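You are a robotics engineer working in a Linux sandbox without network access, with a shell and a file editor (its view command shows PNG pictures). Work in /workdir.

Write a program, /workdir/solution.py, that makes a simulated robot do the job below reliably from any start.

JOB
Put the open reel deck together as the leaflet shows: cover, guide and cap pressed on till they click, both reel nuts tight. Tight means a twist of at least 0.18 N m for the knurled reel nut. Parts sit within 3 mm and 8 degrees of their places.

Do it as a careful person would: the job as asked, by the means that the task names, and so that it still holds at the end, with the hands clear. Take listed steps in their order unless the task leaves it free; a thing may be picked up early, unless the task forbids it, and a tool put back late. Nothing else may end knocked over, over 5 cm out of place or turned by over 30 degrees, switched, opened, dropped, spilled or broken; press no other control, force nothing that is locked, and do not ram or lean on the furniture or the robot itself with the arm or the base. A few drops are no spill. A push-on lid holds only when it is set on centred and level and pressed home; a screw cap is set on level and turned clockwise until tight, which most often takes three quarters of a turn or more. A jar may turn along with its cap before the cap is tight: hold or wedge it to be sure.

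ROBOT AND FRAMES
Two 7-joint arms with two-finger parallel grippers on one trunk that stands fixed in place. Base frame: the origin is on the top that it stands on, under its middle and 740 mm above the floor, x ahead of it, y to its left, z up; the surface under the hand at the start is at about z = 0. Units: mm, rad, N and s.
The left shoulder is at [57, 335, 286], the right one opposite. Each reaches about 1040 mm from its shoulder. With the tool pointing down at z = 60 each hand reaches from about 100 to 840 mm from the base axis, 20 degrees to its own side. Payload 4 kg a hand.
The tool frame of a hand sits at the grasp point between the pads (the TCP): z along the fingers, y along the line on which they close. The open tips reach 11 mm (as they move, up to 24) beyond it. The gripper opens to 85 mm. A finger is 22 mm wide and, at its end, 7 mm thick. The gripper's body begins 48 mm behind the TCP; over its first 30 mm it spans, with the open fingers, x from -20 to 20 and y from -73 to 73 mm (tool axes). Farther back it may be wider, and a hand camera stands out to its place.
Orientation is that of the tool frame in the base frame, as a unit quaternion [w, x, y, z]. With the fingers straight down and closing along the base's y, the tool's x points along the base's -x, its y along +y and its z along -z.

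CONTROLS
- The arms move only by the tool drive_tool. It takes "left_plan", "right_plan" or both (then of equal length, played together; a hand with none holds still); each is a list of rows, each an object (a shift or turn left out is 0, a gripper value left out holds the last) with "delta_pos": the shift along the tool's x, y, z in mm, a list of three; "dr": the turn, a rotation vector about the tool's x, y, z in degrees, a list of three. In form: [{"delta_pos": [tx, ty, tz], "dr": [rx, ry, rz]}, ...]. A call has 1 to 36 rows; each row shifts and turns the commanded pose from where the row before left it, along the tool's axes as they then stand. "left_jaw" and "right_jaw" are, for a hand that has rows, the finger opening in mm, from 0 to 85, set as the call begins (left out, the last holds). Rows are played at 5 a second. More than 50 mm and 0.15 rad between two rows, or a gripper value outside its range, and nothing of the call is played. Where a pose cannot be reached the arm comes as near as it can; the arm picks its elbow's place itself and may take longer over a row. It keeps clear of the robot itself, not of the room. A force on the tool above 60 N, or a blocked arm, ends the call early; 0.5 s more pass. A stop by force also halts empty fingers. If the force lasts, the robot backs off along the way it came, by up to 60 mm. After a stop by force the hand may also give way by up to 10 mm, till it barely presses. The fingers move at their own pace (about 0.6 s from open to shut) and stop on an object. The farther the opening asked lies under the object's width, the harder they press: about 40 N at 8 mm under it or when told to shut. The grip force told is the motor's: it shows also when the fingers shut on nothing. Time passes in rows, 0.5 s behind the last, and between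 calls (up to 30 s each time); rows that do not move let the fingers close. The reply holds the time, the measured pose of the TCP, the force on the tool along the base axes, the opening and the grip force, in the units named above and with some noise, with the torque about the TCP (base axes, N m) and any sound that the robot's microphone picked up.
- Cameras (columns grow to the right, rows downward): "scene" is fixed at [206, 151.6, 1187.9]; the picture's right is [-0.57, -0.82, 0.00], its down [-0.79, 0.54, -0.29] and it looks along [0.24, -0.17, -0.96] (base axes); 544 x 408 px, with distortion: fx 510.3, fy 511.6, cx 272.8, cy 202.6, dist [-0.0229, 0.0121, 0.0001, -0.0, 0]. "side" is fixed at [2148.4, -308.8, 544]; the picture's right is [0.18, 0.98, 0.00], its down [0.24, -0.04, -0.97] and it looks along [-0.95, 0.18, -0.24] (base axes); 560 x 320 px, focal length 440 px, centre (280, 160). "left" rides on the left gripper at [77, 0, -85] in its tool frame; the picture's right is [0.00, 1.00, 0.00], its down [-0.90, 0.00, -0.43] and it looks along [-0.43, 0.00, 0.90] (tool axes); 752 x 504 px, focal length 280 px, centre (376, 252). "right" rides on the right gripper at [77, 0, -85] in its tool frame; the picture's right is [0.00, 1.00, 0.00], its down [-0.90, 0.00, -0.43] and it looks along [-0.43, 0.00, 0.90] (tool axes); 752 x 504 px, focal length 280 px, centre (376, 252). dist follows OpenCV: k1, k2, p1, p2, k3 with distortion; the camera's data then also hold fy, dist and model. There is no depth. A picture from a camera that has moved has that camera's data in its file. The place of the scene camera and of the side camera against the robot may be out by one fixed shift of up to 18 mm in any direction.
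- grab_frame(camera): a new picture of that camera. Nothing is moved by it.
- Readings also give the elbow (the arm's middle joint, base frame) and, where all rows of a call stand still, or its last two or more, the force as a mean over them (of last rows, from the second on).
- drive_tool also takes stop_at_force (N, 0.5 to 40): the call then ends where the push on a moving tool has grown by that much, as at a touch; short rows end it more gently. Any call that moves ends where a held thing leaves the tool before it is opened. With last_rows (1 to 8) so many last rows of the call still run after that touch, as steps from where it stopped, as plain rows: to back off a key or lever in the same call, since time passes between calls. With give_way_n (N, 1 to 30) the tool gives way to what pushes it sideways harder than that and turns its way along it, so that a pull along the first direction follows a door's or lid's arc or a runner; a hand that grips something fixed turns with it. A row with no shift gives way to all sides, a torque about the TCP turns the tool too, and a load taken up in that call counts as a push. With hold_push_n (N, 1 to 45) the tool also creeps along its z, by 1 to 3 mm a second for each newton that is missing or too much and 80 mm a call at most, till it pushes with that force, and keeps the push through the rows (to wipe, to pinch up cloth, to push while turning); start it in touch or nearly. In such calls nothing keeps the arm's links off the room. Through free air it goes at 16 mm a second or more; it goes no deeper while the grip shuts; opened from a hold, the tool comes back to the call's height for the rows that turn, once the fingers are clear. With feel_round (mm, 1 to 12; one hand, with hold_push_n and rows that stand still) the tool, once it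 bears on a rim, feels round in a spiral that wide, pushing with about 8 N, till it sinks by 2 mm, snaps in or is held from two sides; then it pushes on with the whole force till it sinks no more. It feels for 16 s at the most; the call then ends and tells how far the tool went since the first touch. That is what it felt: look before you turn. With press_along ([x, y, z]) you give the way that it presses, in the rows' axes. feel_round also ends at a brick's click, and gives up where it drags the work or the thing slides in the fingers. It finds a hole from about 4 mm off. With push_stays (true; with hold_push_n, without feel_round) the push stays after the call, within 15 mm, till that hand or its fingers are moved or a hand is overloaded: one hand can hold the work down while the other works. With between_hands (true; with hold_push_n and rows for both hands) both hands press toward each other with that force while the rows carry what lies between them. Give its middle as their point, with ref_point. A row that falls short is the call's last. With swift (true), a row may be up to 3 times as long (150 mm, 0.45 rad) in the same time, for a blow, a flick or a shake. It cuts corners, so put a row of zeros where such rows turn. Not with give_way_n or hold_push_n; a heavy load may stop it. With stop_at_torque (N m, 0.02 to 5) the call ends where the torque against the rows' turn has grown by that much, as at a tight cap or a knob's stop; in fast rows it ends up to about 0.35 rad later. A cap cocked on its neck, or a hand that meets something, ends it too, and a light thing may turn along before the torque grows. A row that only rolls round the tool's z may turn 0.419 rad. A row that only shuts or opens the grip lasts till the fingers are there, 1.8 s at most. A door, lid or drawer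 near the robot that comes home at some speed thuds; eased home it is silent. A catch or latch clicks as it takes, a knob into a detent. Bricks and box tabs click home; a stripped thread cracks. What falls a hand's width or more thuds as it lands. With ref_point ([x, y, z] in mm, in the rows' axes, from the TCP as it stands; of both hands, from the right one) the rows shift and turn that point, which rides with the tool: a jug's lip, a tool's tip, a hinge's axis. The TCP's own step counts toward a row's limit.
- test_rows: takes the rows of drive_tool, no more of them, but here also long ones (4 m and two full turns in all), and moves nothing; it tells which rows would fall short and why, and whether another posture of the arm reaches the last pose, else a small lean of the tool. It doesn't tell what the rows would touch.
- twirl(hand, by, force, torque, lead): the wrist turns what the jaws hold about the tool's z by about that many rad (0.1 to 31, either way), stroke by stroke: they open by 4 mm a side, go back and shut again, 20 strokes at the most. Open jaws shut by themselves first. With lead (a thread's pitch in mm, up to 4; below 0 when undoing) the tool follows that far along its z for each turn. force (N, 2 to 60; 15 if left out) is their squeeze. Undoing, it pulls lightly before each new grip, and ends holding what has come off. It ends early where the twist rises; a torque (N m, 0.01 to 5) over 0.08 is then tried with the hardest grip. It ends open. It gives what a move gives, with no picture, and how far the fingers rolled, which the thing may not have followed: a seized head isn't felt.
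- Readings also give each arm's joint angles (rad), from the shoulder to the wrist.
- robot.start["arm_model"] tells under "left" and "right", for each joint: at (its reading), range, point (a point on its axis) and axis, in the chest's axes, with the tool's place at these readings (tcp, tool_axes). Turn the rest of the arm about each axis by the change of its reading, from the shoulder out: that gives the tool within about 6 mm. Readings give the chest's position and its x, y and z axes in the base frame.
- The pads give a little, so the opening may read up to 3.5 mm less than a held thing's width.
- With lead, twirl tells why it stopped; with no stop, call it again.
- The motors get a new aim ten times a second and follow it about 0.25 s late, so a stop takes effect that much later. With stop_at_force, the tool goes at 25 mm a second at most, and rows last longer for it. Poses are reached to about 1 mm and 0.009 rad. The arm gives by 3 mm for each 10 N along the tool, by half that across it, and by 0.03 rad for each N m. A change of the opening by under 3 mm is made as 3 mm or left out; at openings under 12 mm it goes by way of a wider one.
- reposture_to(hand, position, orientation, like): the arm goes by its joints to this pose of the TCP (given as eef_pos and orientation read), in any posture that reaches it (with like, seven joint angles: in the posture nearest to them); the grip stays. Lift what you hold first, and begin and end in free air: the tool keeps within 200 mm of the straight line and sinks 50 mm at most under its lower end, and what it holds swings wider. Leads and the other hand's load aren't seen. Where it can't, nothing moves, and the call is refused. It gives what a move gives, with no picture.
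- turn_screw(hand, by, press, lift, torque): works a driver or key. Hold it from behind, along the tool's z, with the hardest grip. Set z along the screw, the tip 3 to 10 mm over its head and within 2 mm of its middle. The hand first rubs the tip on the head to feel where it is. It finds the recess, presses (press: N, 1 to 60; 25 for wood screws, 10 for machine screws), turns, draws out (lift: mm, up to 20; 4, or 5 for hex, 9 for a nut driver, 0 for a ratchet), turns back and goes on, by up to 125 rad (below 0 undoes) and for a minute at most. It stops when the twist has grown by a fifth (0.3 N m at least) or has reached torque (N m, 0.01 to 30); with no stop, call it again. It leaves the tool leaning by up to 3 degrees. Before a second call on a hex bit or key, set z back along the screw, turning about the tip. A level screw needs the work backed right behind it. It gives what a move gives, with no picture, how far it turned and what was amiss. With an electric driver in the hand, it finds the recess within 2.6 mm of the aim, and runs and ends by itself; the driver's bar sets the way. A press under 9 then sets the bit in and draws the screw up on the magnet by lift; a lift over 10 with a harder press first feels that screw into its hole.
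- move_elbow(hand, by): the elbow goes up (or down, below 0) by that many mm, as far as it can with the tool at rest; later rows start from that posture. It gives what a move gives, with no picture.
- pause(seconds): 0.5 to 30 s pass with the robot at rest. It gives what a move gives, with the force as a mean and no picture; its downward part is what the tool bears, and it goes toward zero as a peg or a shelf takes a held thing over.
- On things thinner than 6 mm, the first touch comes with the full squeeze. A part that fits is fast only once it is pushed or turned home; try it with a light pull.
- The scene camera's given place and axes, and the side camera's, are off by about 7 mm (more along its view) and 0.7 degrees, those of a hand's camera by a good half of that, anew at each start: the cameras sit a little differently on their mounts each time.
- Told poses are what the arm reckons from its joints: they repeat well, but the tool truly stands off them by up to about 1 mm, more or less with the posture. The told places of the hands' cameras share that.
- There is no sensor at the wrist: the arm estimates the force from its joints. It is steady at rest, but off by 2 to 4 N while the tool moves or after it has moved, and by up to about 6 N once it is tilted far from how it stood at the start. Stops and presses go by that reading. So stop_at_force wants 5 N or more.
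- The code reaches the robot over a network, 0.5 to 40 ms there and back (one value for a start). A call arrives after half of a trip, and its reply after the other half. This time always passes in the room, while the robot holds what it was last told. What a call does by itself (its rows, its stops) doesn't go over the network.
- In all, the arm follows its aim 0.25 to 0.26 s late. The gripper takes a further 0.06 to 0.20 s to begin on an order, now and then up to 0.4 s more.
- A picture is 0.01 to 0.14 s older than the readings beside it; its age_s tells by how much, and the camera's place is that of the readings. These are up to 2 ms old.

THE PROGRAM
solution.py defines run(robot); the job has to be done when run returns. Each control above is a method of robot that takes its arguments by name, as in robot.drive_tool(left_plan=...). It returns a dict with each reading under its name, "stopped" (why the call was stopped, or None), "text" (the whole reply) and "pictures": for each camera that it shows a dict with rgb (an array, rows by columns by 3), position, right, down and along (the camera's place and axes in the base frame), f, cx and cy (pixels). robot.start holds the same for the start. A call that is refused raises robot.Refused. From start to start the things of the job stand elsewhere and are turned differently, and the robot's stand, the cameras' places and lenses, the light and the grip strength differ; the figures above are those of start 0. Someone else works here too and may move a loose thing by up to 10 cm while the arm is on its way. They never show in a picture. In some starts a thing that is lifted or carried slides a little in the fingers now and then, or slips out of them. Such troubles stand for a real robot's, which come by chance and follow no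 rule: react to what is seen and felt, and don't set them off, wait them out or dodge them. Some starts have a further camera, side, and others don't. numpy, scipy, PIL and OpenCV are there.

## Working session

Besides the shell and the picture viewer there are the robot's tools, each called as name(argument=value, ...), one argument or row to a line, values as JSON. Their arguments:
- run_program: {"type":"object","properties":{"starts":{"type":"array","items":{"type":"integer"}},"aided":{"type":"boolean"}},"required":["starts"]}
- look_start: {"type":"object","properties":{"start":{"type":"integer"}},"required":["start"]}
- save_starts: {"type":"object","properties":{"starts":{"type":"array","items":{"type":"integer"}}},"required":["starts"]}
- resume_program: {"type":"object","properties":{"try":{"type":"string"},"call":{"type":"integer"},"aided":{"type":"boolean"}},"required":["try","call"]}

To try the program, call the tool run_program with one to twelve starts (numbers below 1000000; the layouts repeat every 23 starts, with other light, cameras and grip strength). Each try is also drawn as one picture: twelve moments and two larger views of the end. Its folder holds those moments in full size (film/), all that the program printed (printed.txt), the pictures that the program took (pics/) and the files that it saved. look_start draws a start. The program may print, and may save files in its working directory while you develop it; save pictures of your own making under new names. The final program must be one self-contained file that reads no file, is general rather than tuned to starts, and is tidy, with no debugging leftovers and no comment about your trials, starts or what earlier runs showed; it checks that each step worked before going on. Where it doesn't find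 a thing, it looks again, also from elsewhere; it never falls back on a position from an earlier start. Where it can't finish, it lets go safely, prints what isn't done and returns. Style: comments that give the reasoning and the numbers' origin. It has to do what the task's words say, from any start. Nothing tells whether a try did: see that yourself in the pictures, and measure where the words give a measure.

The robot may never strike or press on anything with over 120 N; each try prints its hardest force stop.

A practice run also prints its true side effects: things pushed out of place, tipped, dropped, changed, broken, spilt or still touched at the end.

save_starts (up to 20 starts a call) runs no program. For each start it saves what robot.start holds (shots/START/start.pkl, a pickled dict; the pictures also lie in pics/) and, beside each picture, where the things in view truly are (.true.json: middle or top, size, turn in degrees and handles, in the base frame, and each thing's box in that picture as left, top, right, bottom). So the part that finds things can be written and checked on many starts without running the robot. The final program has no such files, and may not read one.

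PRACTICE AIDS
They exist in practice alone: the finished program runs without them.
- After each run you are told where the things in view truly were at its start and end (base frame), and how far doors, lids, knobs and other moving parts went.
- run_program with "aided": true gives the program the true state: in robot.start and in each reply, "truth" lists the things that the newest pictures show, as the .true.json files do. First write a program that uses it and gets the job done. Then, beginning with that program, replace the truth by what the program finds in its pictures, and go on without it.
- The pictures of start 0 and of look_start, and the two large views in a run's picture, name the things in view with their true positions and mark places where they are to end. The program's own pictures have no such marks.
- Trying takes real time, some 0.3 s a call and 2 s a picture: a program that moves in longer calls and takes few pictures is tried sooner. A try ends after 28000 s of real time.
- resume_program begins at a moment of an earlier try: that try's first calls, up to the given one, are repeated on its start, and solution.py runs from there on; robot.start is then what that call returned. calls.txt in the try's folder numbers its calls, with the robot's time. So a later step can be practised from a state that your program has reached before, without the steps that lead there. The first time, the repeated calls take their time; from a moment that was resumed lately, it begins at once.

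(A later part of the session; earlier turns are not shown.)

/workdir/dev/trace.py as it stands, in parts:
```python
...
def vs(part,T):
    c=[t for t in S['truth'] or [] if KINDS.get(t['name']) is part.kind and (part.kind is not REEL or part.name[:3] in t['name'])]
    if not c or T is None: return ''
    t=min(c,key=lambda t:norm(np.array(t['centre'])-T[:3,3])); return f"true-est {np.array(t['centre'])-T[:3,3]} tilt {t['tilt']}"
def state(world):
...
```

run_program(
  starts=[23,24,29,30,33,35,36,37],
  aided=true,
)

```text
start 23: the program ran to its end; ended at 1178 s after 360 calls; force stops 0; side effects: none; picture: runs/018_start23/film.png
truly, at the start (base frame, mm): open reel deck middle [507.0, 26.0, 53.0], turned 43.0 degrees; reel platter middle [171.0, -179.0, 16.0], turned -50.0 degrees; silver tape reel middle [237.0, -153.0, 50.0], turned 33.0 degrees; reel platter middle [794.0, 301.0, 15.0], turned 114.0 degrees; empty red reel middle [680.0, 268.0, 50.0], turned 68.0 degrees; rubber pinch roller middle [918.0, 243.0, 7.0], turned 91.0 degrees; knurled reel nut middle [441.0, -225.0, 18.0], turned -28.0 degrees; knurled reel nut middle [690.0, 153.0, 18.0], turned 20.0 degrees; roller cap middle [242.0, -339.0, 7.0], turned 40.0 degrees; brass tape guide middle [161.0, -346.0, 9.0], turned -63.0 degrees; head cover middle [775.0, 211.0, 21.0], turned -29.0 degrees; reel board middle [297.0, -198.0, 27.0], turned 53.0 degrees; blue synth lead middle [624.0, 533.0, 2.0]; green synth lead middle [656.0, 566.0, 2.0]; white synth lead middle [689.0, 598.0, 2.0]; blue synth plug middle [697.0, 442.0, 7.0], turned 45.0 degrees
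truly, at the end (base frame, mm): open reel deck middle [507.0, 26.0, 53.0], turned 43.0 degrees; reel platter middle [416.0, 6.0, 77.0], turned -116.0 degrees; silver tape reel middle [415.0, 7.0, 90.0], turned 162.0 degrees; reel platter middle [533.0, 115.0, 77.0], turned -123.0 degrees; empty red reel middle [533.0, 115.0, 90.0], turned 162.0 degrees; rubber pinch roller middle [608.0, 30.0, 77.0], turned 98.0 degrees; knurled reel nut middle [415.0, 6.0, 104.0], turned 175.0 degrees; knurled reel nut middle [533.0, 115.0, 104.0], turned 94.0 degrees; roller cap middle [609.0, 30.0, 91.0], turned -131.0 degrees; brass tape guide middle [484.0, -75.0, 79.0], turned -20.0 degrees; head cover middle [544.0, -15.0, 80.0], turned 43.0 degrees; blue synth lead middle [624.0, 533.0, 2.0]; green synth lead middle [656.0, 566.0, 2.0]; reel deck leaflet middle [241.0, 225.0, 133.0], turned 33.0 degrees
The deck is put together.
cpu 121 pics 83

start 24: the program ran to its end; ended at 1261 s after 401 calls; force stops 0; side effects: none; picture: runs/018_start24/film.png
truly, at the start (base frame, mm): open reel deck middle [448.0, -15.0, 53.0], turned 51.0 degrees; reel platter middle [168.0, -337.0, 15.0], turned 156.0 degrees; silver tape reel middle [167.0, -203.0, 50.0], turned 29.0 degrees; reel platter middle [586.0, 311.0, 16.0], turned 44.0 degrees; empty red reel middle [606.0, 242.0, 50.0], turned 66.0 degrees; rubber pinch roller middle [720.0, 86.0, 16.0], turned 38.0 degrees; knurled reel nut middle [95.0, -251.0, 18.0], turned 133.0 degrees; knurled reel nut middle [847.0, 245.0, 9.0], turned 77.0 degrees; roller cap middle [415.0, -279.0, 7.0], turned 55.0 degrees; brass tape guide middle [272.0, -409.0, 18.0], turned 83.0 degrees; head cover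 middle [721.0, 277.0, 19.0], turned -24.0 degrees; reel board middle [223.0, -253.0, 27.0], turned 49.0 degrees; blue synth lead middle [588.0, 498.0, 2.0]; green synth lead middle [621.0, 530.0, 2.0]; white synth lead middle [653.0, 563.0, 2.0]
truly, at the end (base frame, mm): open reel deck middle [448.0, -15.0, 53.0], turned 51.0 degrees; reel platter middle [360.0, -47.0, 77.0], turned 74.0 degrees; silver tape reel middle [361.0, -47.0, 90.0], turned 50.0 degrees; reel platter middle [462.0, 77.0, 77.0], turned -107.0 degrees; empty red reel middle [462.0, 77.0, 90.0], turned 50.0 degrees; rubber pinch roller middle [549.0, 4.0, 77.0], turned -21.0 degrees; knurled reel nut middle [361.0, -47.0, 104.0], turned 99.0 degrees; knurled reel nut middle [461.0, 78.0, 104.0], turned -162.0 degrees; roller cap middle [549.0, 5.0, 91.0], turned 3.0 degrees; brass tape guide middle [440.0, -117.0, 79.0], turned 82.0 degrees; head cover middle [491.0, -49.0, 80.0], turned -129.0 degrees; blue synth lead middle [588.0, 498.0, 2.0]; green synth lead middle [621.0, 530.0, 2.0]; white synth lead middle [653.0, 563.0, 2.0]; blue synth plug middle [661.0, 407.0, 7.0], turned 45.0 degrees; blue synth plug middle [679.0, 425.0, 7.0], turned 45.0 degrees
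The deck is put together.
cpu 121 pics 88

start 29: the program ran to its end; ended at 1302 s after 439 calls; force stops 0; side effects: none; picture: runs/018_start29/film.png
truly, at the start (base frame, mm): open reel deck middle [482.0, 22.0, 53.0], turned 40.0 degrees; reel platter middle [328.0, -298.0, 16.0], turned 58.0 degrees; silver tape reel middle [246.0, -165.0, 50.0], turned 19.0 degrees; reel platter middle [770.0, 263.0, 16.0], turned 168.0 degrees; empty red reel middle [650.0, 271.0, 50.0], turned 67.0 degrees; rubber pinch roller middle [775.0, 129.0, 16.0], turned 64.0 degrees; knurled reel nut middle [269.0, -100.0, 18.0], turned -56.0 degrees; knurled reel nut middle [850.0, 355.0, 9.0], turned 58.0 degrees; roller cap middle [326.0, -384.0, 16.0], turned -142.0 degrees; brass tape guide middle [403.0, -183.0, 12.0], turned -53.0 degrees; head cover middle [673.0, 160.0, 21.0], turned 96.0 degrees; reel board middle [293.0, -223.0, 27.0], turned 39.0 degrees; blue synth lead middle [624.0, 533.0, 2.0]; green synth lead middle [656.0, 566.0, 2.0]; white synth lead middle [689.0, 598.0, 2.0]
truly, at the end (base frame, mm): open reel deck middle [482.0, 22.0, 53.0], turned 40.0 degrees; reel platter middle [390.0, 8.0, 77.0], turned 57.0 degrees; silver tape reel middle [390.0, 8.0, 90.0], turned 160.0 degrees; reel platter middle [513.0, 110.0, 77.0], turned -78.0 degrees; empty red reel middle [513.0, 110.0, 90.0], turned 159.0 degrees; rubber pinch roller middle [584.0, 21.0, 77.0], turned 30.0 degrees; knurled reel nut middle [390.0, 8.0, 104.0], turned -141.0 degrees; knurled reel nut middle [513.0, 110.0, 104.0], turned 131.0 degrees; roller cap middle [584.0, 21.0, 91.0], turned -92.0 degrees; brass tape guide middle [454.0, -77.0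, 79.0], turned 20.0 degrees; head cover middle [517.0, -20.0, 80.0], turned -141.0 degrees; reel deck leaflet middle [263.0, 244.0, 133.0], turned 57.0 degrees; blue synth lead middle [624.0, 533.0, 2.0]; green synth lead middle [656.0, 566.0, 2.0]
the silver reel does not go onto its post; trying again
the silver reel does not go onto its post; trying again
The deck is put together.
cpu 128 pics 95

start 30: the program ran to its end; ended at 1270 s after 412 calls; force stops 0; side effects: none; picture: runs/018_start30/film.png
truly, at the start (base frame, mm): open reel deck middle [501.0, 5.0, 53.0], turned 49.0 degrees; reel platter middle [325.0, -209.0, 16.0], turned 36.0 degrees; silver tape reel middle [229.0, -130.0, 50.0], turned 23.0 degrees; reel platter middle [775.0, 324.0, 13.0], turned -122.0 degrees; empty red reel middle [647.0, 299.0, 50.0], turned 63.0 degrees; rubber pinch roller middle [800.0, 129.0, 16.0], turned -14.0 degrees; knurled reel nut middle [380.0, -315.0, 14.0], turned -3.0 degrees; knurled reel nut middle [758.0, 52.0, 9.0], turned 126.0 degrees; roller cap middle [147.0, -179.0, 16.0], turned -120.0 degrees; brass tape guide middle [260.0, -86.0, 18.0], turned -83.0 degrees; head cover middle [634.0, 393.0, 21.0], turned 161.0 degrees; reel deck leaflet middle [258.0, 229.0, 133.0], turned 47.0 degrees; reel board middle [280.0, -186.0, 27.0], turned 43.0 degrees; roller board middle [698.0, 245.0, 27.0], turned 43.0 degrees
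truly, at the end (base frame, mm): open reel deck middle [501.0, 5.0, 53.0], turned 49.0 degrees; reel platter middle [413.0, -24.0, 77.0], turned -170.0 degrees; silver tape reel middle [412.0, -24.0, 90.0], turned 49.0 degrees; reel platter middle [517.0, 97.0, 77.0], turned 30.0 degrees; empty red reel middle [517.0, 97.0, 90.0], turned 50.0 degrees; rubber pinch roller middle [602.0, 22.0, 77.0], turned -22.0 degrees; knurled reel nut middle [413.0, -24.0, 104.0], turned 41.0 degrees; knurled reel nut middle [517.0, 97.0, 104.0], turned -117.0 degrees; roller cap middle [602.0, 21.0, 91.0], turned -57.0 degrees; brass tape guide middle [490.0, -97.0, 79.0], turned -140.0 degrees; head cover middle [543.0, -31.0, 80.0], turned 50.0 degrees; blue synth lead middle [624.0, 533.0, 2.0]; reel deck leaflet middle [258.0, 229.0, 133.0], turned 47.0 degrees; green synth lead middle [656.0, 566.0, 2.0]
the supply platter has been moved; trying again
The deck is put together.
cpu 130 pics 97

start 33: the program ran to its end; ended at 1604 s after 545 calls; force stops 0; side effects: none; picture: runs/018_start33/film.png
truly, at the start (base frame, mm): open reel deck middle [477.0, 18.0, 53.0], turned 45.0 degrees; reel platter middle [219.0, -244.0, 16.0], turned 134.0 degrees; silver tape reel middle [211.0, -168.0, 50.0], turned 23.0 degrees; reel platter middle [750.0, 301.0, 16.0], turned -157.0 degrees; empty red reel middle [662.0, 297.0, 50.0], turned 61.0 degrees; rubber pinch roller middle [681.0, 166.0, 16.0], turned 148.0 degrees; knurled reel nut middle [337.0, -254.0, 18.0], turned 154.0 degrees; knurled reel nut middle [728.0, 29.0, 9.0], turned -28.0 degrees; roller cap middle [224.0, -69.0, 16.0], turned 157.0 degrees; brass tape guide middle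 [350.0, -147.0, 12.0], turned -58.0 degrees; head cover middle [825.0, 121.0, 19.0], turned 116.0 degrees; reel deck leaflet middle [251.0, 240.0, 133.0], turned 42.0 degrees; roller board middle [712.0, 240.0, 27.0], turned 41.0 degrees; reel board middle [262.0, -223.0, 27.0], turned 43.0 degrees; blue synth plug middle [697.0, 442.0, 7.0], turned 45.0 degrees; blue synth plug middle [715.0, 460.0, 7.0], turned 45.0 degrees
truly, at the end (base frame, mm): open reel deck middle [477.0, 18.0, 53.0], turned 45.0 degrees; reel platter middle [387.0, -5.0, 77.0], turned -60.0 degrees; silver tape reel middle [386.0, -5.0, 90.0], turned 165.0 degrees; reel platter middle [500.0, 108.0, 77.0], turned 176.0 degrees; empty red reel middle [500.0, 108.0, 90.0], turned -76.0 degrees; rubber pinch roller middle [579.0, 26.0, 77.0], turned -28.0 degrees; knurled reel nut middle [387.0, -5.0, 104.0], turned -134.0 degrees; knurled reel nut middle [500.0, 108.0, 104.0], turned -102.0 degrees; roller cap middle [579.0, 26.0, 91.0], turned -53.0 degrees; brass tape guide middle [458.0, -84.0, 79.0], turned 61.0 degrees; head cover middle [516.0, -21.0, 80.0], turned -135.0 degrees; blue synth lead middle [624.0, 533.0, 2.0]; reel deck leaflet middle [251.0, 240.0, 133.0], turned 42.0 degrees; green synth lead middle [656.0, 566.0, 2.0]
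the roller cap left the fingers; trying again
The deck is put together.
cpu 150 pics 119

start 35: the program ran to its end; ended at 1226 s after 382 calls; force stops 0; side effects: none; picture: runs/018_start35/film.png
truly, at the start (base frame, mm): open reel deck middle [504.0, 15.0, 53.0], turned 44.0 degrees; reel platter middle [166.0, -282.0, 15.0], turned 158.0 degrees; silver tape reel middle [198.0, -172.0, 50.0], turned 24.0 degrees; reel platter middle [898.0, 274.0, 7.0], turned 154.0 degrees; empty red reel middle [654.0, 279.0, 50.0], turned 65.0 degrees; rubber pinch roller middle [737.0, 294.0, 16.0], turned 145.0 degrees; knurled reel nut middle [439.0, -219.0, 9.0], turned -177.0 degrees; knurled reel nut middle [809.0, 348.0, 9.0], turned 168.0 degrees; roller cap middle [109.0, -151.0, 16.0], turned 50.0 degrees; brass tape guide middle [319.0, -373.0, 18.0], turned 178.0 degrees; head cover middle [633.0, 193.0, 21.0], turned 110.0 degrees; reel deck leaflet middle [234.0, 245.0, 133.0], turned 48.0 degrees; roller board middle [707.0, 226.0, 27.0], turned 45.0 degrees; reel board middle [250.0, -226.0, 27.0], turned 44.0 degrees; blue synth plug middle [697.0, 442.0, 7.0], turned 45.0 degrees; blue synth plug middle [715.0, 460.0, 7.0], turned 45.0 degrees
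truly, at the end (base frame, mm): open reel deck middle [504.0, 15.0, 53.0], turned 44.0 degrees; reel platter middle [413.0, -6.0, 77.0], turned 98.0 degrees; silver tape reel middle [413.0, -6.0, 90.0], turned 163.0 degrees; reel platter middle [529.0, 105.0, 77.0], turned 0.0 degrees; empty red reel middle [528.0, 104.0, 90.0], turned 164.0 degrees; rubber pinch roller middle [605.0, 21.0, 77.0], turned 174.0 degrees; knurled reel nut middle [413.0, -6.0, 104.0], turned 152.0 degrees; knurled reel nut middle [529.0, 105.0, 104.0], turned -127.0 degrees; roller cap middle [606.0, 21.0, 91.0], turned -161.0 degrees; brass tape guide middle [482.0, -86.0, 79.0], turned -49.0 degrees; head cover middle [542.0, -25.0, 80.0], turned 44.0 degrees; blue synth lead middle [624.0, 533.0, 2.0]; reel deck leaflet middle [234.0, 245.0, 133.0], turned 48.0 degrees; green synth lead middle [656.0, 566.0, 2.0]
The deck is put together.
cpu 124 pics 87

start 36: the program ran to its end; ended at 959 s after 371 calls; force stops 0; side effects: none; picture: runs/018_start36/film.png
truly, at the start (base frame, mm): open reel deck middle [450.0, -49.0, 53.0], turned 39.0 degrees; reel platter middle [119.0, -249.0, 16.0], turned 129.0 degrees; silver tape reel middle [156.0, -196.0, 50.0], turned 24.0 degrees; reel platter middle [760.0, 351.0, 7.0], turned 17.0 degrees; empty red reel middle [619.0, 244.0, 50.0], turned 65.0 degrees; rubber pinch roller middle [703.0, 256.0, 16.0], turned 118.0 degrees; knurled reel nut middle [153.0, -128.0, 18.0], turned -143.0 degrees; knurled reel nut middle [847.0, 211.0, 9.0], turned 16.0 degrees; roller cap middle [355.0, -320.0, 16.0], turned 56.0 degrees; brass tape guide middle [348.0, -274.0, 18.0], turned 123.0 degrees; head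 cover middle [620.0, 121.0, 21.0], turned -32.0 degrees; reel deck leaflet middle [234.0, 225.0, 133.0], turned 44.0 degrees; reel board middle [207.0, -250.0, 27.0], turned 44.0 degrees; roller board middle [672.0, 191.0, 27.0], turned 45.0 degrees
truly, at the end (base frame, mm): open reel deck middle [450.0, -49.0, 53.0], turned 39.0 degrees; reel platter middle [119.0, -249.0, 16.0], turned 129.0 degrees; silver tape reel middle [156.0, -196.0, 50.0], turned 24.0 degrees; reel platter middle [760.0, 351.0, 7.0], turned 17.0 degrees; empty red reel middle [619.0, 244.0, 50.0], turned 65.0 degrees; rubber pinch roller middle [552.0, -51.0, 77.0], turned 21.0 degrees; knurled reel nut middle [153.0, -128.0, 18.0], turned -143.0 degrees; knurled reel nut middle [847.0, 211.0, 9.0], turned 16.0 degrees; roller cap middle [552.0, -51.0, 91.0], turned 168.0 degrees; brass tape guide middle [421.0, -148.0, 79.0], turned -96.0 degrees; head cover middle [485.0, -92.0, 80.0], turned 39.0 degrees; blue synth lead middle [588.0, 497.0, 2.0]; green synth lead middle [621.0, 530.0, 2.0]; white synth lead middle [653.0, 563.0, 2.0]; blue synth plug middle [662.0, 407.0, 7.0], turned 45.0 degrees; reel deck leaflet middle [234.0, 225.0, 133.0], turned 44.0 degrees
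the right arm finds no clear way; trying again
the supply platter is not where it was; trying again
the supply platter is nowhere to be seen
Not done: supply platter, take-up platter, silver reel, red reel, supply nut, take-up nut
cpu 180 pics 119

start 37: the program ran to its end; ended at 1757 s after 646 calls; force stops 0; side effects: none; picture: runs/018_start37/film.png
truly, at the start (base frame, mm): open reel deck middle [477.0, 18.0, 53.0], turned 45.0 degrees; reel platter middle [270.0, -397.0, 12.0], turned 119.0 degrees; silver tape reel middle [204.0, -174.0, 50.0], turned 25.0 degrees; reel platter middle [728.0, 20.0, 7.0], turned -90.0 degrees; empty red reel middle [654.0, 279.0, 50.0], turned 65.0 degrees; rubber pinch roller middle [607.0, 215.0, 16.0], turned 86.0 degrees; knurled reel nut middle [281.0, -104.0, 14.0], turned -51.0 degrees; knurled reel nut middle [832.0, 295.0, 9.0], turned 60.0 degrees; roller cap middle [154.0, -296.0, 7.0], turned 160.0 degrees; brass tape guide middle [240.0, -254.0, 18.0], turned 26.0 degrees; head cover middle [704.0, 154.0, 21.0], turned -96.0 degrees; blue synth lead middle [624.0, 533.0, 2.0]; green synth lead middle [656.0, 566.0, 2.0]; reel board middle [257.0, -227.0, 27.0], turned 45.0 degrees; white synth lead middle [689.0, 598.0, 2.0]; blue synth plug middle [697.0, 442.0, 7.0], turned 45.0 degrees
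truly, at the end (base frame, mm): open reel deck middle [477.0, 18.0, 53.0], turned 45.0 degrees; reel platter middle [387.0, -5.0, 77.0], turned 177.0 degrees; silver tape reel middle [387.0, -5.0, 90.0], turned 165.0 degrees; reel platter middle [499.0, 108.0, 77.0], turned -130.0 degrees; empty red reel middle [499.0, 108.0, 90.0], turned 165.0 degrees; rubber pinch roller middle [578.0, 26.0, 77.0], turned 161.0 degrees; knurled reel nut middle [387.0, -5.0, 104.0], turned 99.0 degrees; knurled reel nut middle [500.0, 108.0, 104.0], turned 112.0 degrees; roller cap middle [579.0, 26.0, 91.0], turned 39.0 degrees; brass tape guide middle [458.0, -83.0, 79.0], turned 94.0 degrees; head cover middle [516.0, -21.0, 80.0], turned 45.0 degrees; blue synth lead middle [624.0, 533.0, 2.0]; reel deck leaflet middle [254.0, 239.0, 133.0], turned 52.0 degrees; green synth lead middle [656.0, 566.0, 2.0]
The deck is put together.
cpu 156 pics 135
```

```bash
cd /workdir; sed 's/true-est//; s/  */ /g' runs/018_start36/log.txt | cut -c1-150 | sed -n '1p;28,70p'; echo; grep -h -e feel -e "NOT SEEN" -e "last look" -e heard -e neighbour -e False runs/018_start{23,24,29,30,33,35,37}/log.txt | sed 's/true-est//; s/  */ /g' | cut -c1-170; echo; grep -A16 "inspect r silver" runs/018_start29/log.txt | head -16 | sed 's/true-est//; s/  */ /g' | cut -c1-150
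```

```text
survey missing [] t97 #20 cpu 76
 inspect r tape guide True [1.22] n2 shift 0.6 tilt 0 hole -1.4 [ 0.4 -0.6 0.3] tilt 0 t398 #42
 inspect r roller cap True [0.94] n2 shift 2.4 tilt 0 hole -2.3 [ 1.2 -0.8 1.2] tilt 0 t407 #44
roller cap: right seat pitch 0 w 19/35 cost 2
 hold w 18.9 d [-0. 0.1 -3. ] r [-0. -0. -0.] [ 0.4 0.1 -2.4] tilt 3 t436 #46
 deck d [-0.6 -0.2]
 hold w 18.9 d [0. 0. 0.] r [0. 0. 0.] [-0.3 -0.2 -2.4] tilt 4 t441 #47
 deck d [-0.1 -0.1]
 lower upright [-0.7 0.2 0.1] 
 inspect r roller cap True [1.13] n2 shift 2.3 tilt 0 hole -1.6 [0.9 0. 0.4] tilt 0 t456 #49
roller cap: right seat pitch 0 w 19/35 cost 2
 hold w 18.9 d [-0.1 0.1 -1.6] r [-0. -0.1 -0. ] [ 0.1 -0.7 -0.7] tilt 0 t477 #51
 deck d [-0.4 -0.4]
 lower seat [ 0.3 -0.3 2.3] F [0. 0.8 0.3] touch
 feel 10 [-0.1 -0.8 1.2] F [-0.9 -1.4 -0.7] SNAP it sank and bears again, or is held from two sides
 inspect r roller cap True [0.96] n2 shift 0.6 tilt 0 hole -1.7 [ 0.3 -0.7 -0.1] tilt 0 t499 #53
the right arm finds no clear way; trying again
 inspect r supply platter False [0.33] n2 [ 0.6 -1.3 0.4] tilt 0 t527 #57
the supply platter is not where it was; trying again
 search supply platter [ 118.4 -247.7] [0.91, 0.27, 0.24] [ 0.6 -1.1 0.7] tilt 0 #59 cpu 2
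 inspect r supply platter False [0.26] n2 [ 0.6 -1.1 0.7] tilt 0 t562 #61
 search supply platter [ 85.3 -313.4] [0.95, 0.27] [ 0.9 -1. -0.2] tilt 0 #63 cpu 2
 inspect r supply platter False [0.3] n2 [ 0.9 -1. -0.2] tilt 0 t607 #65
 search supply platter [ 224.5 -199.2] [0.7, 0.4, 0.37] [ 1.3 -0.5 -0.1] tilt 0 #67 cpu 3
 inspect r supply platter False [0.3] n2 [ 1.3 -0.5 -0.1] tilt 0 t632 #69
 search supply platter [110.3 -60. ] [0.39, 0.29, 0.29] [ 128.8 -234.7 -9.7] tilt 0 #71 cpu 4
 search supply platter [ 199.5 -452.5] [0.15, 0.15, 0.14] [-24.4 122.6 -10.5] tilt 0 #73 cpu 3
 search supply platter [ 338.6 -338.3] [0.29, 0.15, 0.14] [-274.5 -17. -16.5] tilt 0 #75 cpu 3
 search supply platter [ -53.9 -427.5] [0.28, 0.17, 0.14] [133.8 53. -9.2] tilt 0 #77 cpu 1
 search supply platter [-168. -288.4] [0.24, 0.22, 0.16] [263. -86.8 9.5] tilt 0 #79 cpu 2
 search supply platter [363.6 -85. ] [0.37, 0.33, 0.28] [-252.5 -175. -79.2] tilt 0 #81 cpu 3
 search supply platter [ 60.3 -566.7] [0.15, 0.15, 0.14] [114.4 278.1 -9.8] tilt 0 #83 cpu 1
 search supply platter [249.4 54.1] [0.31, 0.31, 0.29] [-144.3 -204. -12.1] tilt 0 #85 cpu 3
 search supply platter [ 477.8 -224.2] [0.43, 0.29, 0.27] [-251.1 37.8 -21.2] tilt 0 #87 cpu 3
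 inspect r supply platter False [0.17] n2 [-251.1 37.8 -21.2] tilt 0 t792 #89
 search supply platter [502.8 29.2] [0.26, 0.24, 0.18] [274.2 316.8 -71.6] tilt 0 #91 cpu 3
 search supply platter [388.6 168.3] [0.25, 0.19, 0.16] [271. 221.2 -15. ] tilt 0 #93 cpu 3
 search supply platter [ 616.9 -110. ] [0.34, 0.21, 0.2] [-391.7 -111. -77.9] tilt 0 #95 cpu 3
 search supply platter [641.9 143.3] [0.22, 0.2, 0.17] [107.5 122.2 -33.4] tilt 0 #97 cpu 3
 search supply platter [527.7 282.5] [0.25, 0.2, 0.18] [148.4 68.9 -33.3] tilt 0 #99 cpu 2
 search supply platter [756.1 4.2] [0.41, 0.28, 0.15] [102.5 381.1 -85.6] tilt 0 #101 cpu 2
 search supply platter [781.1 257.5] [0.64, 0.39, 0.17] [ -2.8 2. -10. ] tilt 0 #103 cpu 2
 inspect l supply platter False [0.31] n2 [ -2.8 2. -10. ] tilt 0 t888 #105
 search supply platter [666.9 396.7] [0.44, 0.21] [ 1.2 -3.3 -12.4] tilt 0 #107 cpu 2

 feel 10 [ 1.7 -2. -1.3] F [ 0.9 -0.6 -1.5] SNAP it sank and bears again, or is held from two sides
 feel 10 [-0.3 -0.4 6.7] F [ 0.1 -1.8 -1.4] it sank and bears again, or is held from two sides
 feel 10 [-0.6 0.4 6.6] F [ 1.3 -0.8 1.2] it sank and bears again, or is held from two sides
 feel 10 [ 0.3 -0.9 1.5] F [ 0.6 -0.9 2.6] SNAP it sank and bears again, or is held from two sides
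 feel 10 [-0.4 -0.2 6.1] F [-0.2 0.4 0.5] it sank and bears again, or is held from two sides
 feel 10 [-0.8 1.2 5.5] F [-1. 0.3 2.8] it sank and bears again, or is held from two sides
 feel 10 [0.1 1.9 6. ] F [-2.6 -1.9 0.1] it sank and bears again, or is held from two sides
 feel 10 [-0.3 -0.3 0.4] F [-1.7 -1.1 -0.1] it sank and bears again, or is held from two sides
 feel 10 [-0.5 0.5 6.8] F [-2.2 -1.4 -1.1] it sank and bears again, or is held from two sides
 feel 10 [0.1 1.1 1.4] F [1.8 0.7 3. ] it sank and bears again, or is held from two sides
 last look False [0. 0. 0.] [-74. 15.7 0.2] tilt 0 t495 #55
 inspect r supply platter False [0.07] n2 [-74. 15.7 0.2] tilt 0 t504 #57
 feel 10 [-1.8 1.8 -2. ] F [-2.6 0.6 0.9] it sank and bears again, or is held from two sides
 ['heard: thud'] t556 #55
 feel 10 [-0.7 -0.5 0.2] F [ 0.5 -0.4 0.2] SNAP it sank and bears again, or is held from two sides
 feel 10 [-0.8 -0.1 6.9] F [-9.6 2.6 6.4] 
 feel 10 [0.1 0.1 7.3] F [0.7 2. 0.7] it sank and bears again, or is held from two sides
 feel 10 [-1.6 -0. 0.7] F [-0.9 -0.2 1.5] it sank and bears again, or is held from two sides
 feel 10 [-1. 1. -0.7] F [-0.6 -0.9 -0.1] it sank and bears again, or is held from two sides
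 feel 10 [ 1.5 -0.4 8.6] F [0.9 1. 1. ] it sank and bears again, or is held from two sides
 feel 10 [-0.5 -0.4 4.3] F [ 0.6 0.8 -0.4] it sank and bears again, or is held from two sides
 ['heard: pop'] t256 #28
 ['heard: pop'] t393 #40
 feel 10 [-1.9 0. 1.6] F [-0.9 1.1 4.7] it sank and bears again, or is held from two sides
 feel 10 [-2.3 -0.1 3.4] F [-0.5 0.4 1.3] it sank and bears again, or is held from two sides
 feel 10 [ 0.8 -1.4 6.4] F [-1.1 0.6 -0.4] it sank and bears again, or is held from two sides

 inspect r silver reel True [1.0] n2 shift 0.9 tilt 0 [-0.7 0.3 -1.1] tilt 0 t640 #67
silver reel: right seat pitch 0 w 10/17 cost 0
 hold w 7.9 d [-0. 0.3 -1.8] r [ 0.1 -0. 0.3] [-0. 0.1 -1.4] tilt 1 t666 #69
 deck d [ 0.5 -0.5]
 lower seat [ 0.5 0. 11.5] F [-3.5 -1.3 1.2] touch
the silver reel does not go onto its post; trying again
 hold w 7.9 d [-0.1 0.1 -0.3] r [-0.3 -0.3 0. ] [ 0.7 -0.1 -1.1] tilt 0 t678 #70
 deck d [ 0.3 -0.4]
 lower seat [-0. -0.1 10.9] F [-4. -1.3 0.6] touch
the silver reel does not go onto its post; trying again
 hold w 7.9 d [-0.1 0.3 0.1] r [-0. 0. -0.4] [ 0.1 1. -1.7] tilt 1 t690 #71
 deck d [ 0.4 -0.2]
 lower seat [-0.1 -0.1 1.2] F [-1.8 -1.8 -1.3] touch
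 inspect r silver reel True [1.04] n2 shift 0.9 tilt 0 [ 0.1 1. -0.4] tilt 0 t709 #73
 inspect l red reel True [1.04] n2 shift 0.8 tilt 0 [ 0.7 -0.3 0.5] tilt 0 t726 #75
red reel: left seat pitch 0 w 10/17 cost 0
```

```bash
cd /workdir && ls && wc -l src/* && ls runs | tail -20 && cat dev/build.py dev/replay.py
```

```text
dev
pics
runs
shots
solution.py
src
start0
v
  159 src/10_geometry.py
  103 src/20_robot_model.py
  261 src/30_vision.py
  137 src/40_models.py
   78 src/50_world.py
  248 src/60_arm.py
  115 src/70_survey.py
  267 src/72_finding.py
  219 src/75_planning.py
  207 src/80_handling.py
   95 src/90_job.py
 1889 total
010_start9
011_start11
012_start11
013_start11
014_start20
014_start3
015_start20
015_start3
016_start11
016_start5
017_start21
017_start9
018_start23
018_start24
018_start29
018_start30
018_start33
018_start35
018_start36
018_start37
"""concatenate src modules (+ optional dev extras) into solution.py"""
import glob,sys
def text(extra=(),skip=()):
    files=[f for f in sorted(glob.glob('/workdir/src/*.py')) if not any(k in f for k in skip)]
    return ''.join(open(f).read() for f in files)+''.join('\n\n'+open(f).read() for f in extra)
if __name__=='__main__':
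    out=text(sys.argv[1:]); compile(out,'solution.py','exec'); open('/workdir/solution.py','w').write(out); print(len(out.splitlines()),'lines')
exec(open('/workdir/dev/viz.py').read())
class Run:
    def __init__(s,name):
        s.dir=glob.glob(f'/workdir/runs/{name}')[0]; D=pickle.load(open(s.dir+'/trace.pkl','rb')); s.rec,s.views=D['rec'],D['views']
        s.files=[(f,json.load(open(f))) for f in sorted(glob.glob(s.dir+'/pics/*_left.json')+glob.glob(s.dir+'/pics/*_right.json')) if '/000_' not in f]
        s.start=pickle.load(open('/workdir/shots/0/start.pkl','rb')) if 'start' not in D else D['start']
    def world(s,rec):
        st=rec['state']; w=World(); w.deck,w.leaflet,w.boards=st['deck'],st['leaflet'],list(st['boards'])
        for p,(T,f,l,sh) in zip(w.parts,st['parts']): p.T,p.fitted,p.last_seen,p.shunned=T,f,l,sh
        class R: start=s.start
        w.arms=[Arm(R,h,w) for h in ('right','left')]
        for a,d in zip(w.arms,st['arms']):
            a.lens.mount,a.lens.gains=d['mount'],d['gains']
            for k in ('deck','T','aim','q','width','jaw','in_hand'): setattr(a,k,d[k])
            a.held=part(w,d['held']) if d['held'] else None
        return w
    def view(s,w,i):
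        r=s.views[i]; pos=np.array(r['picture']['position'])
        c=[(abs(k-i),f) for k,(f,j) in enumerate(s.files) if norm(np.array(j['position'])-pos)<0.15]
        rgb=cv2.imread(min(c)[1].replace('.json','.png'))[...,::-1]
        v=View({**r['picture'],'rgb':rgb},arm(w,r['hand']).lens,finger_solids(r['width'])); v.truth=r['truth']; return v
    def find(s,fn,n=None):
        return [r for r in s.rec if r['fn']==fn and (n is None or r['views'][1]==n)]
    def case(s,fn,n):
        r=s.find(fn,n)[0]; return s.load(r)
    def load(s,r):
        w=s.world(r); a,b=r['views']; views=[s.view(w,i) for i in range(min(a,b-1),b)]
        return w,[arm(w,x) if isinstance(x,str) and x in('left','right') else part(w,x) if isinstance(x,str) else x for x in r['args']],views
def part(w,name): return [p for p in w.parts if p.name==name][0]
def arm(w,h): return w.arms[h=='left']
def label(im,t): cv2.putText(im,str(t),(2,12),0,0.42,(255,255,0)); return im
```

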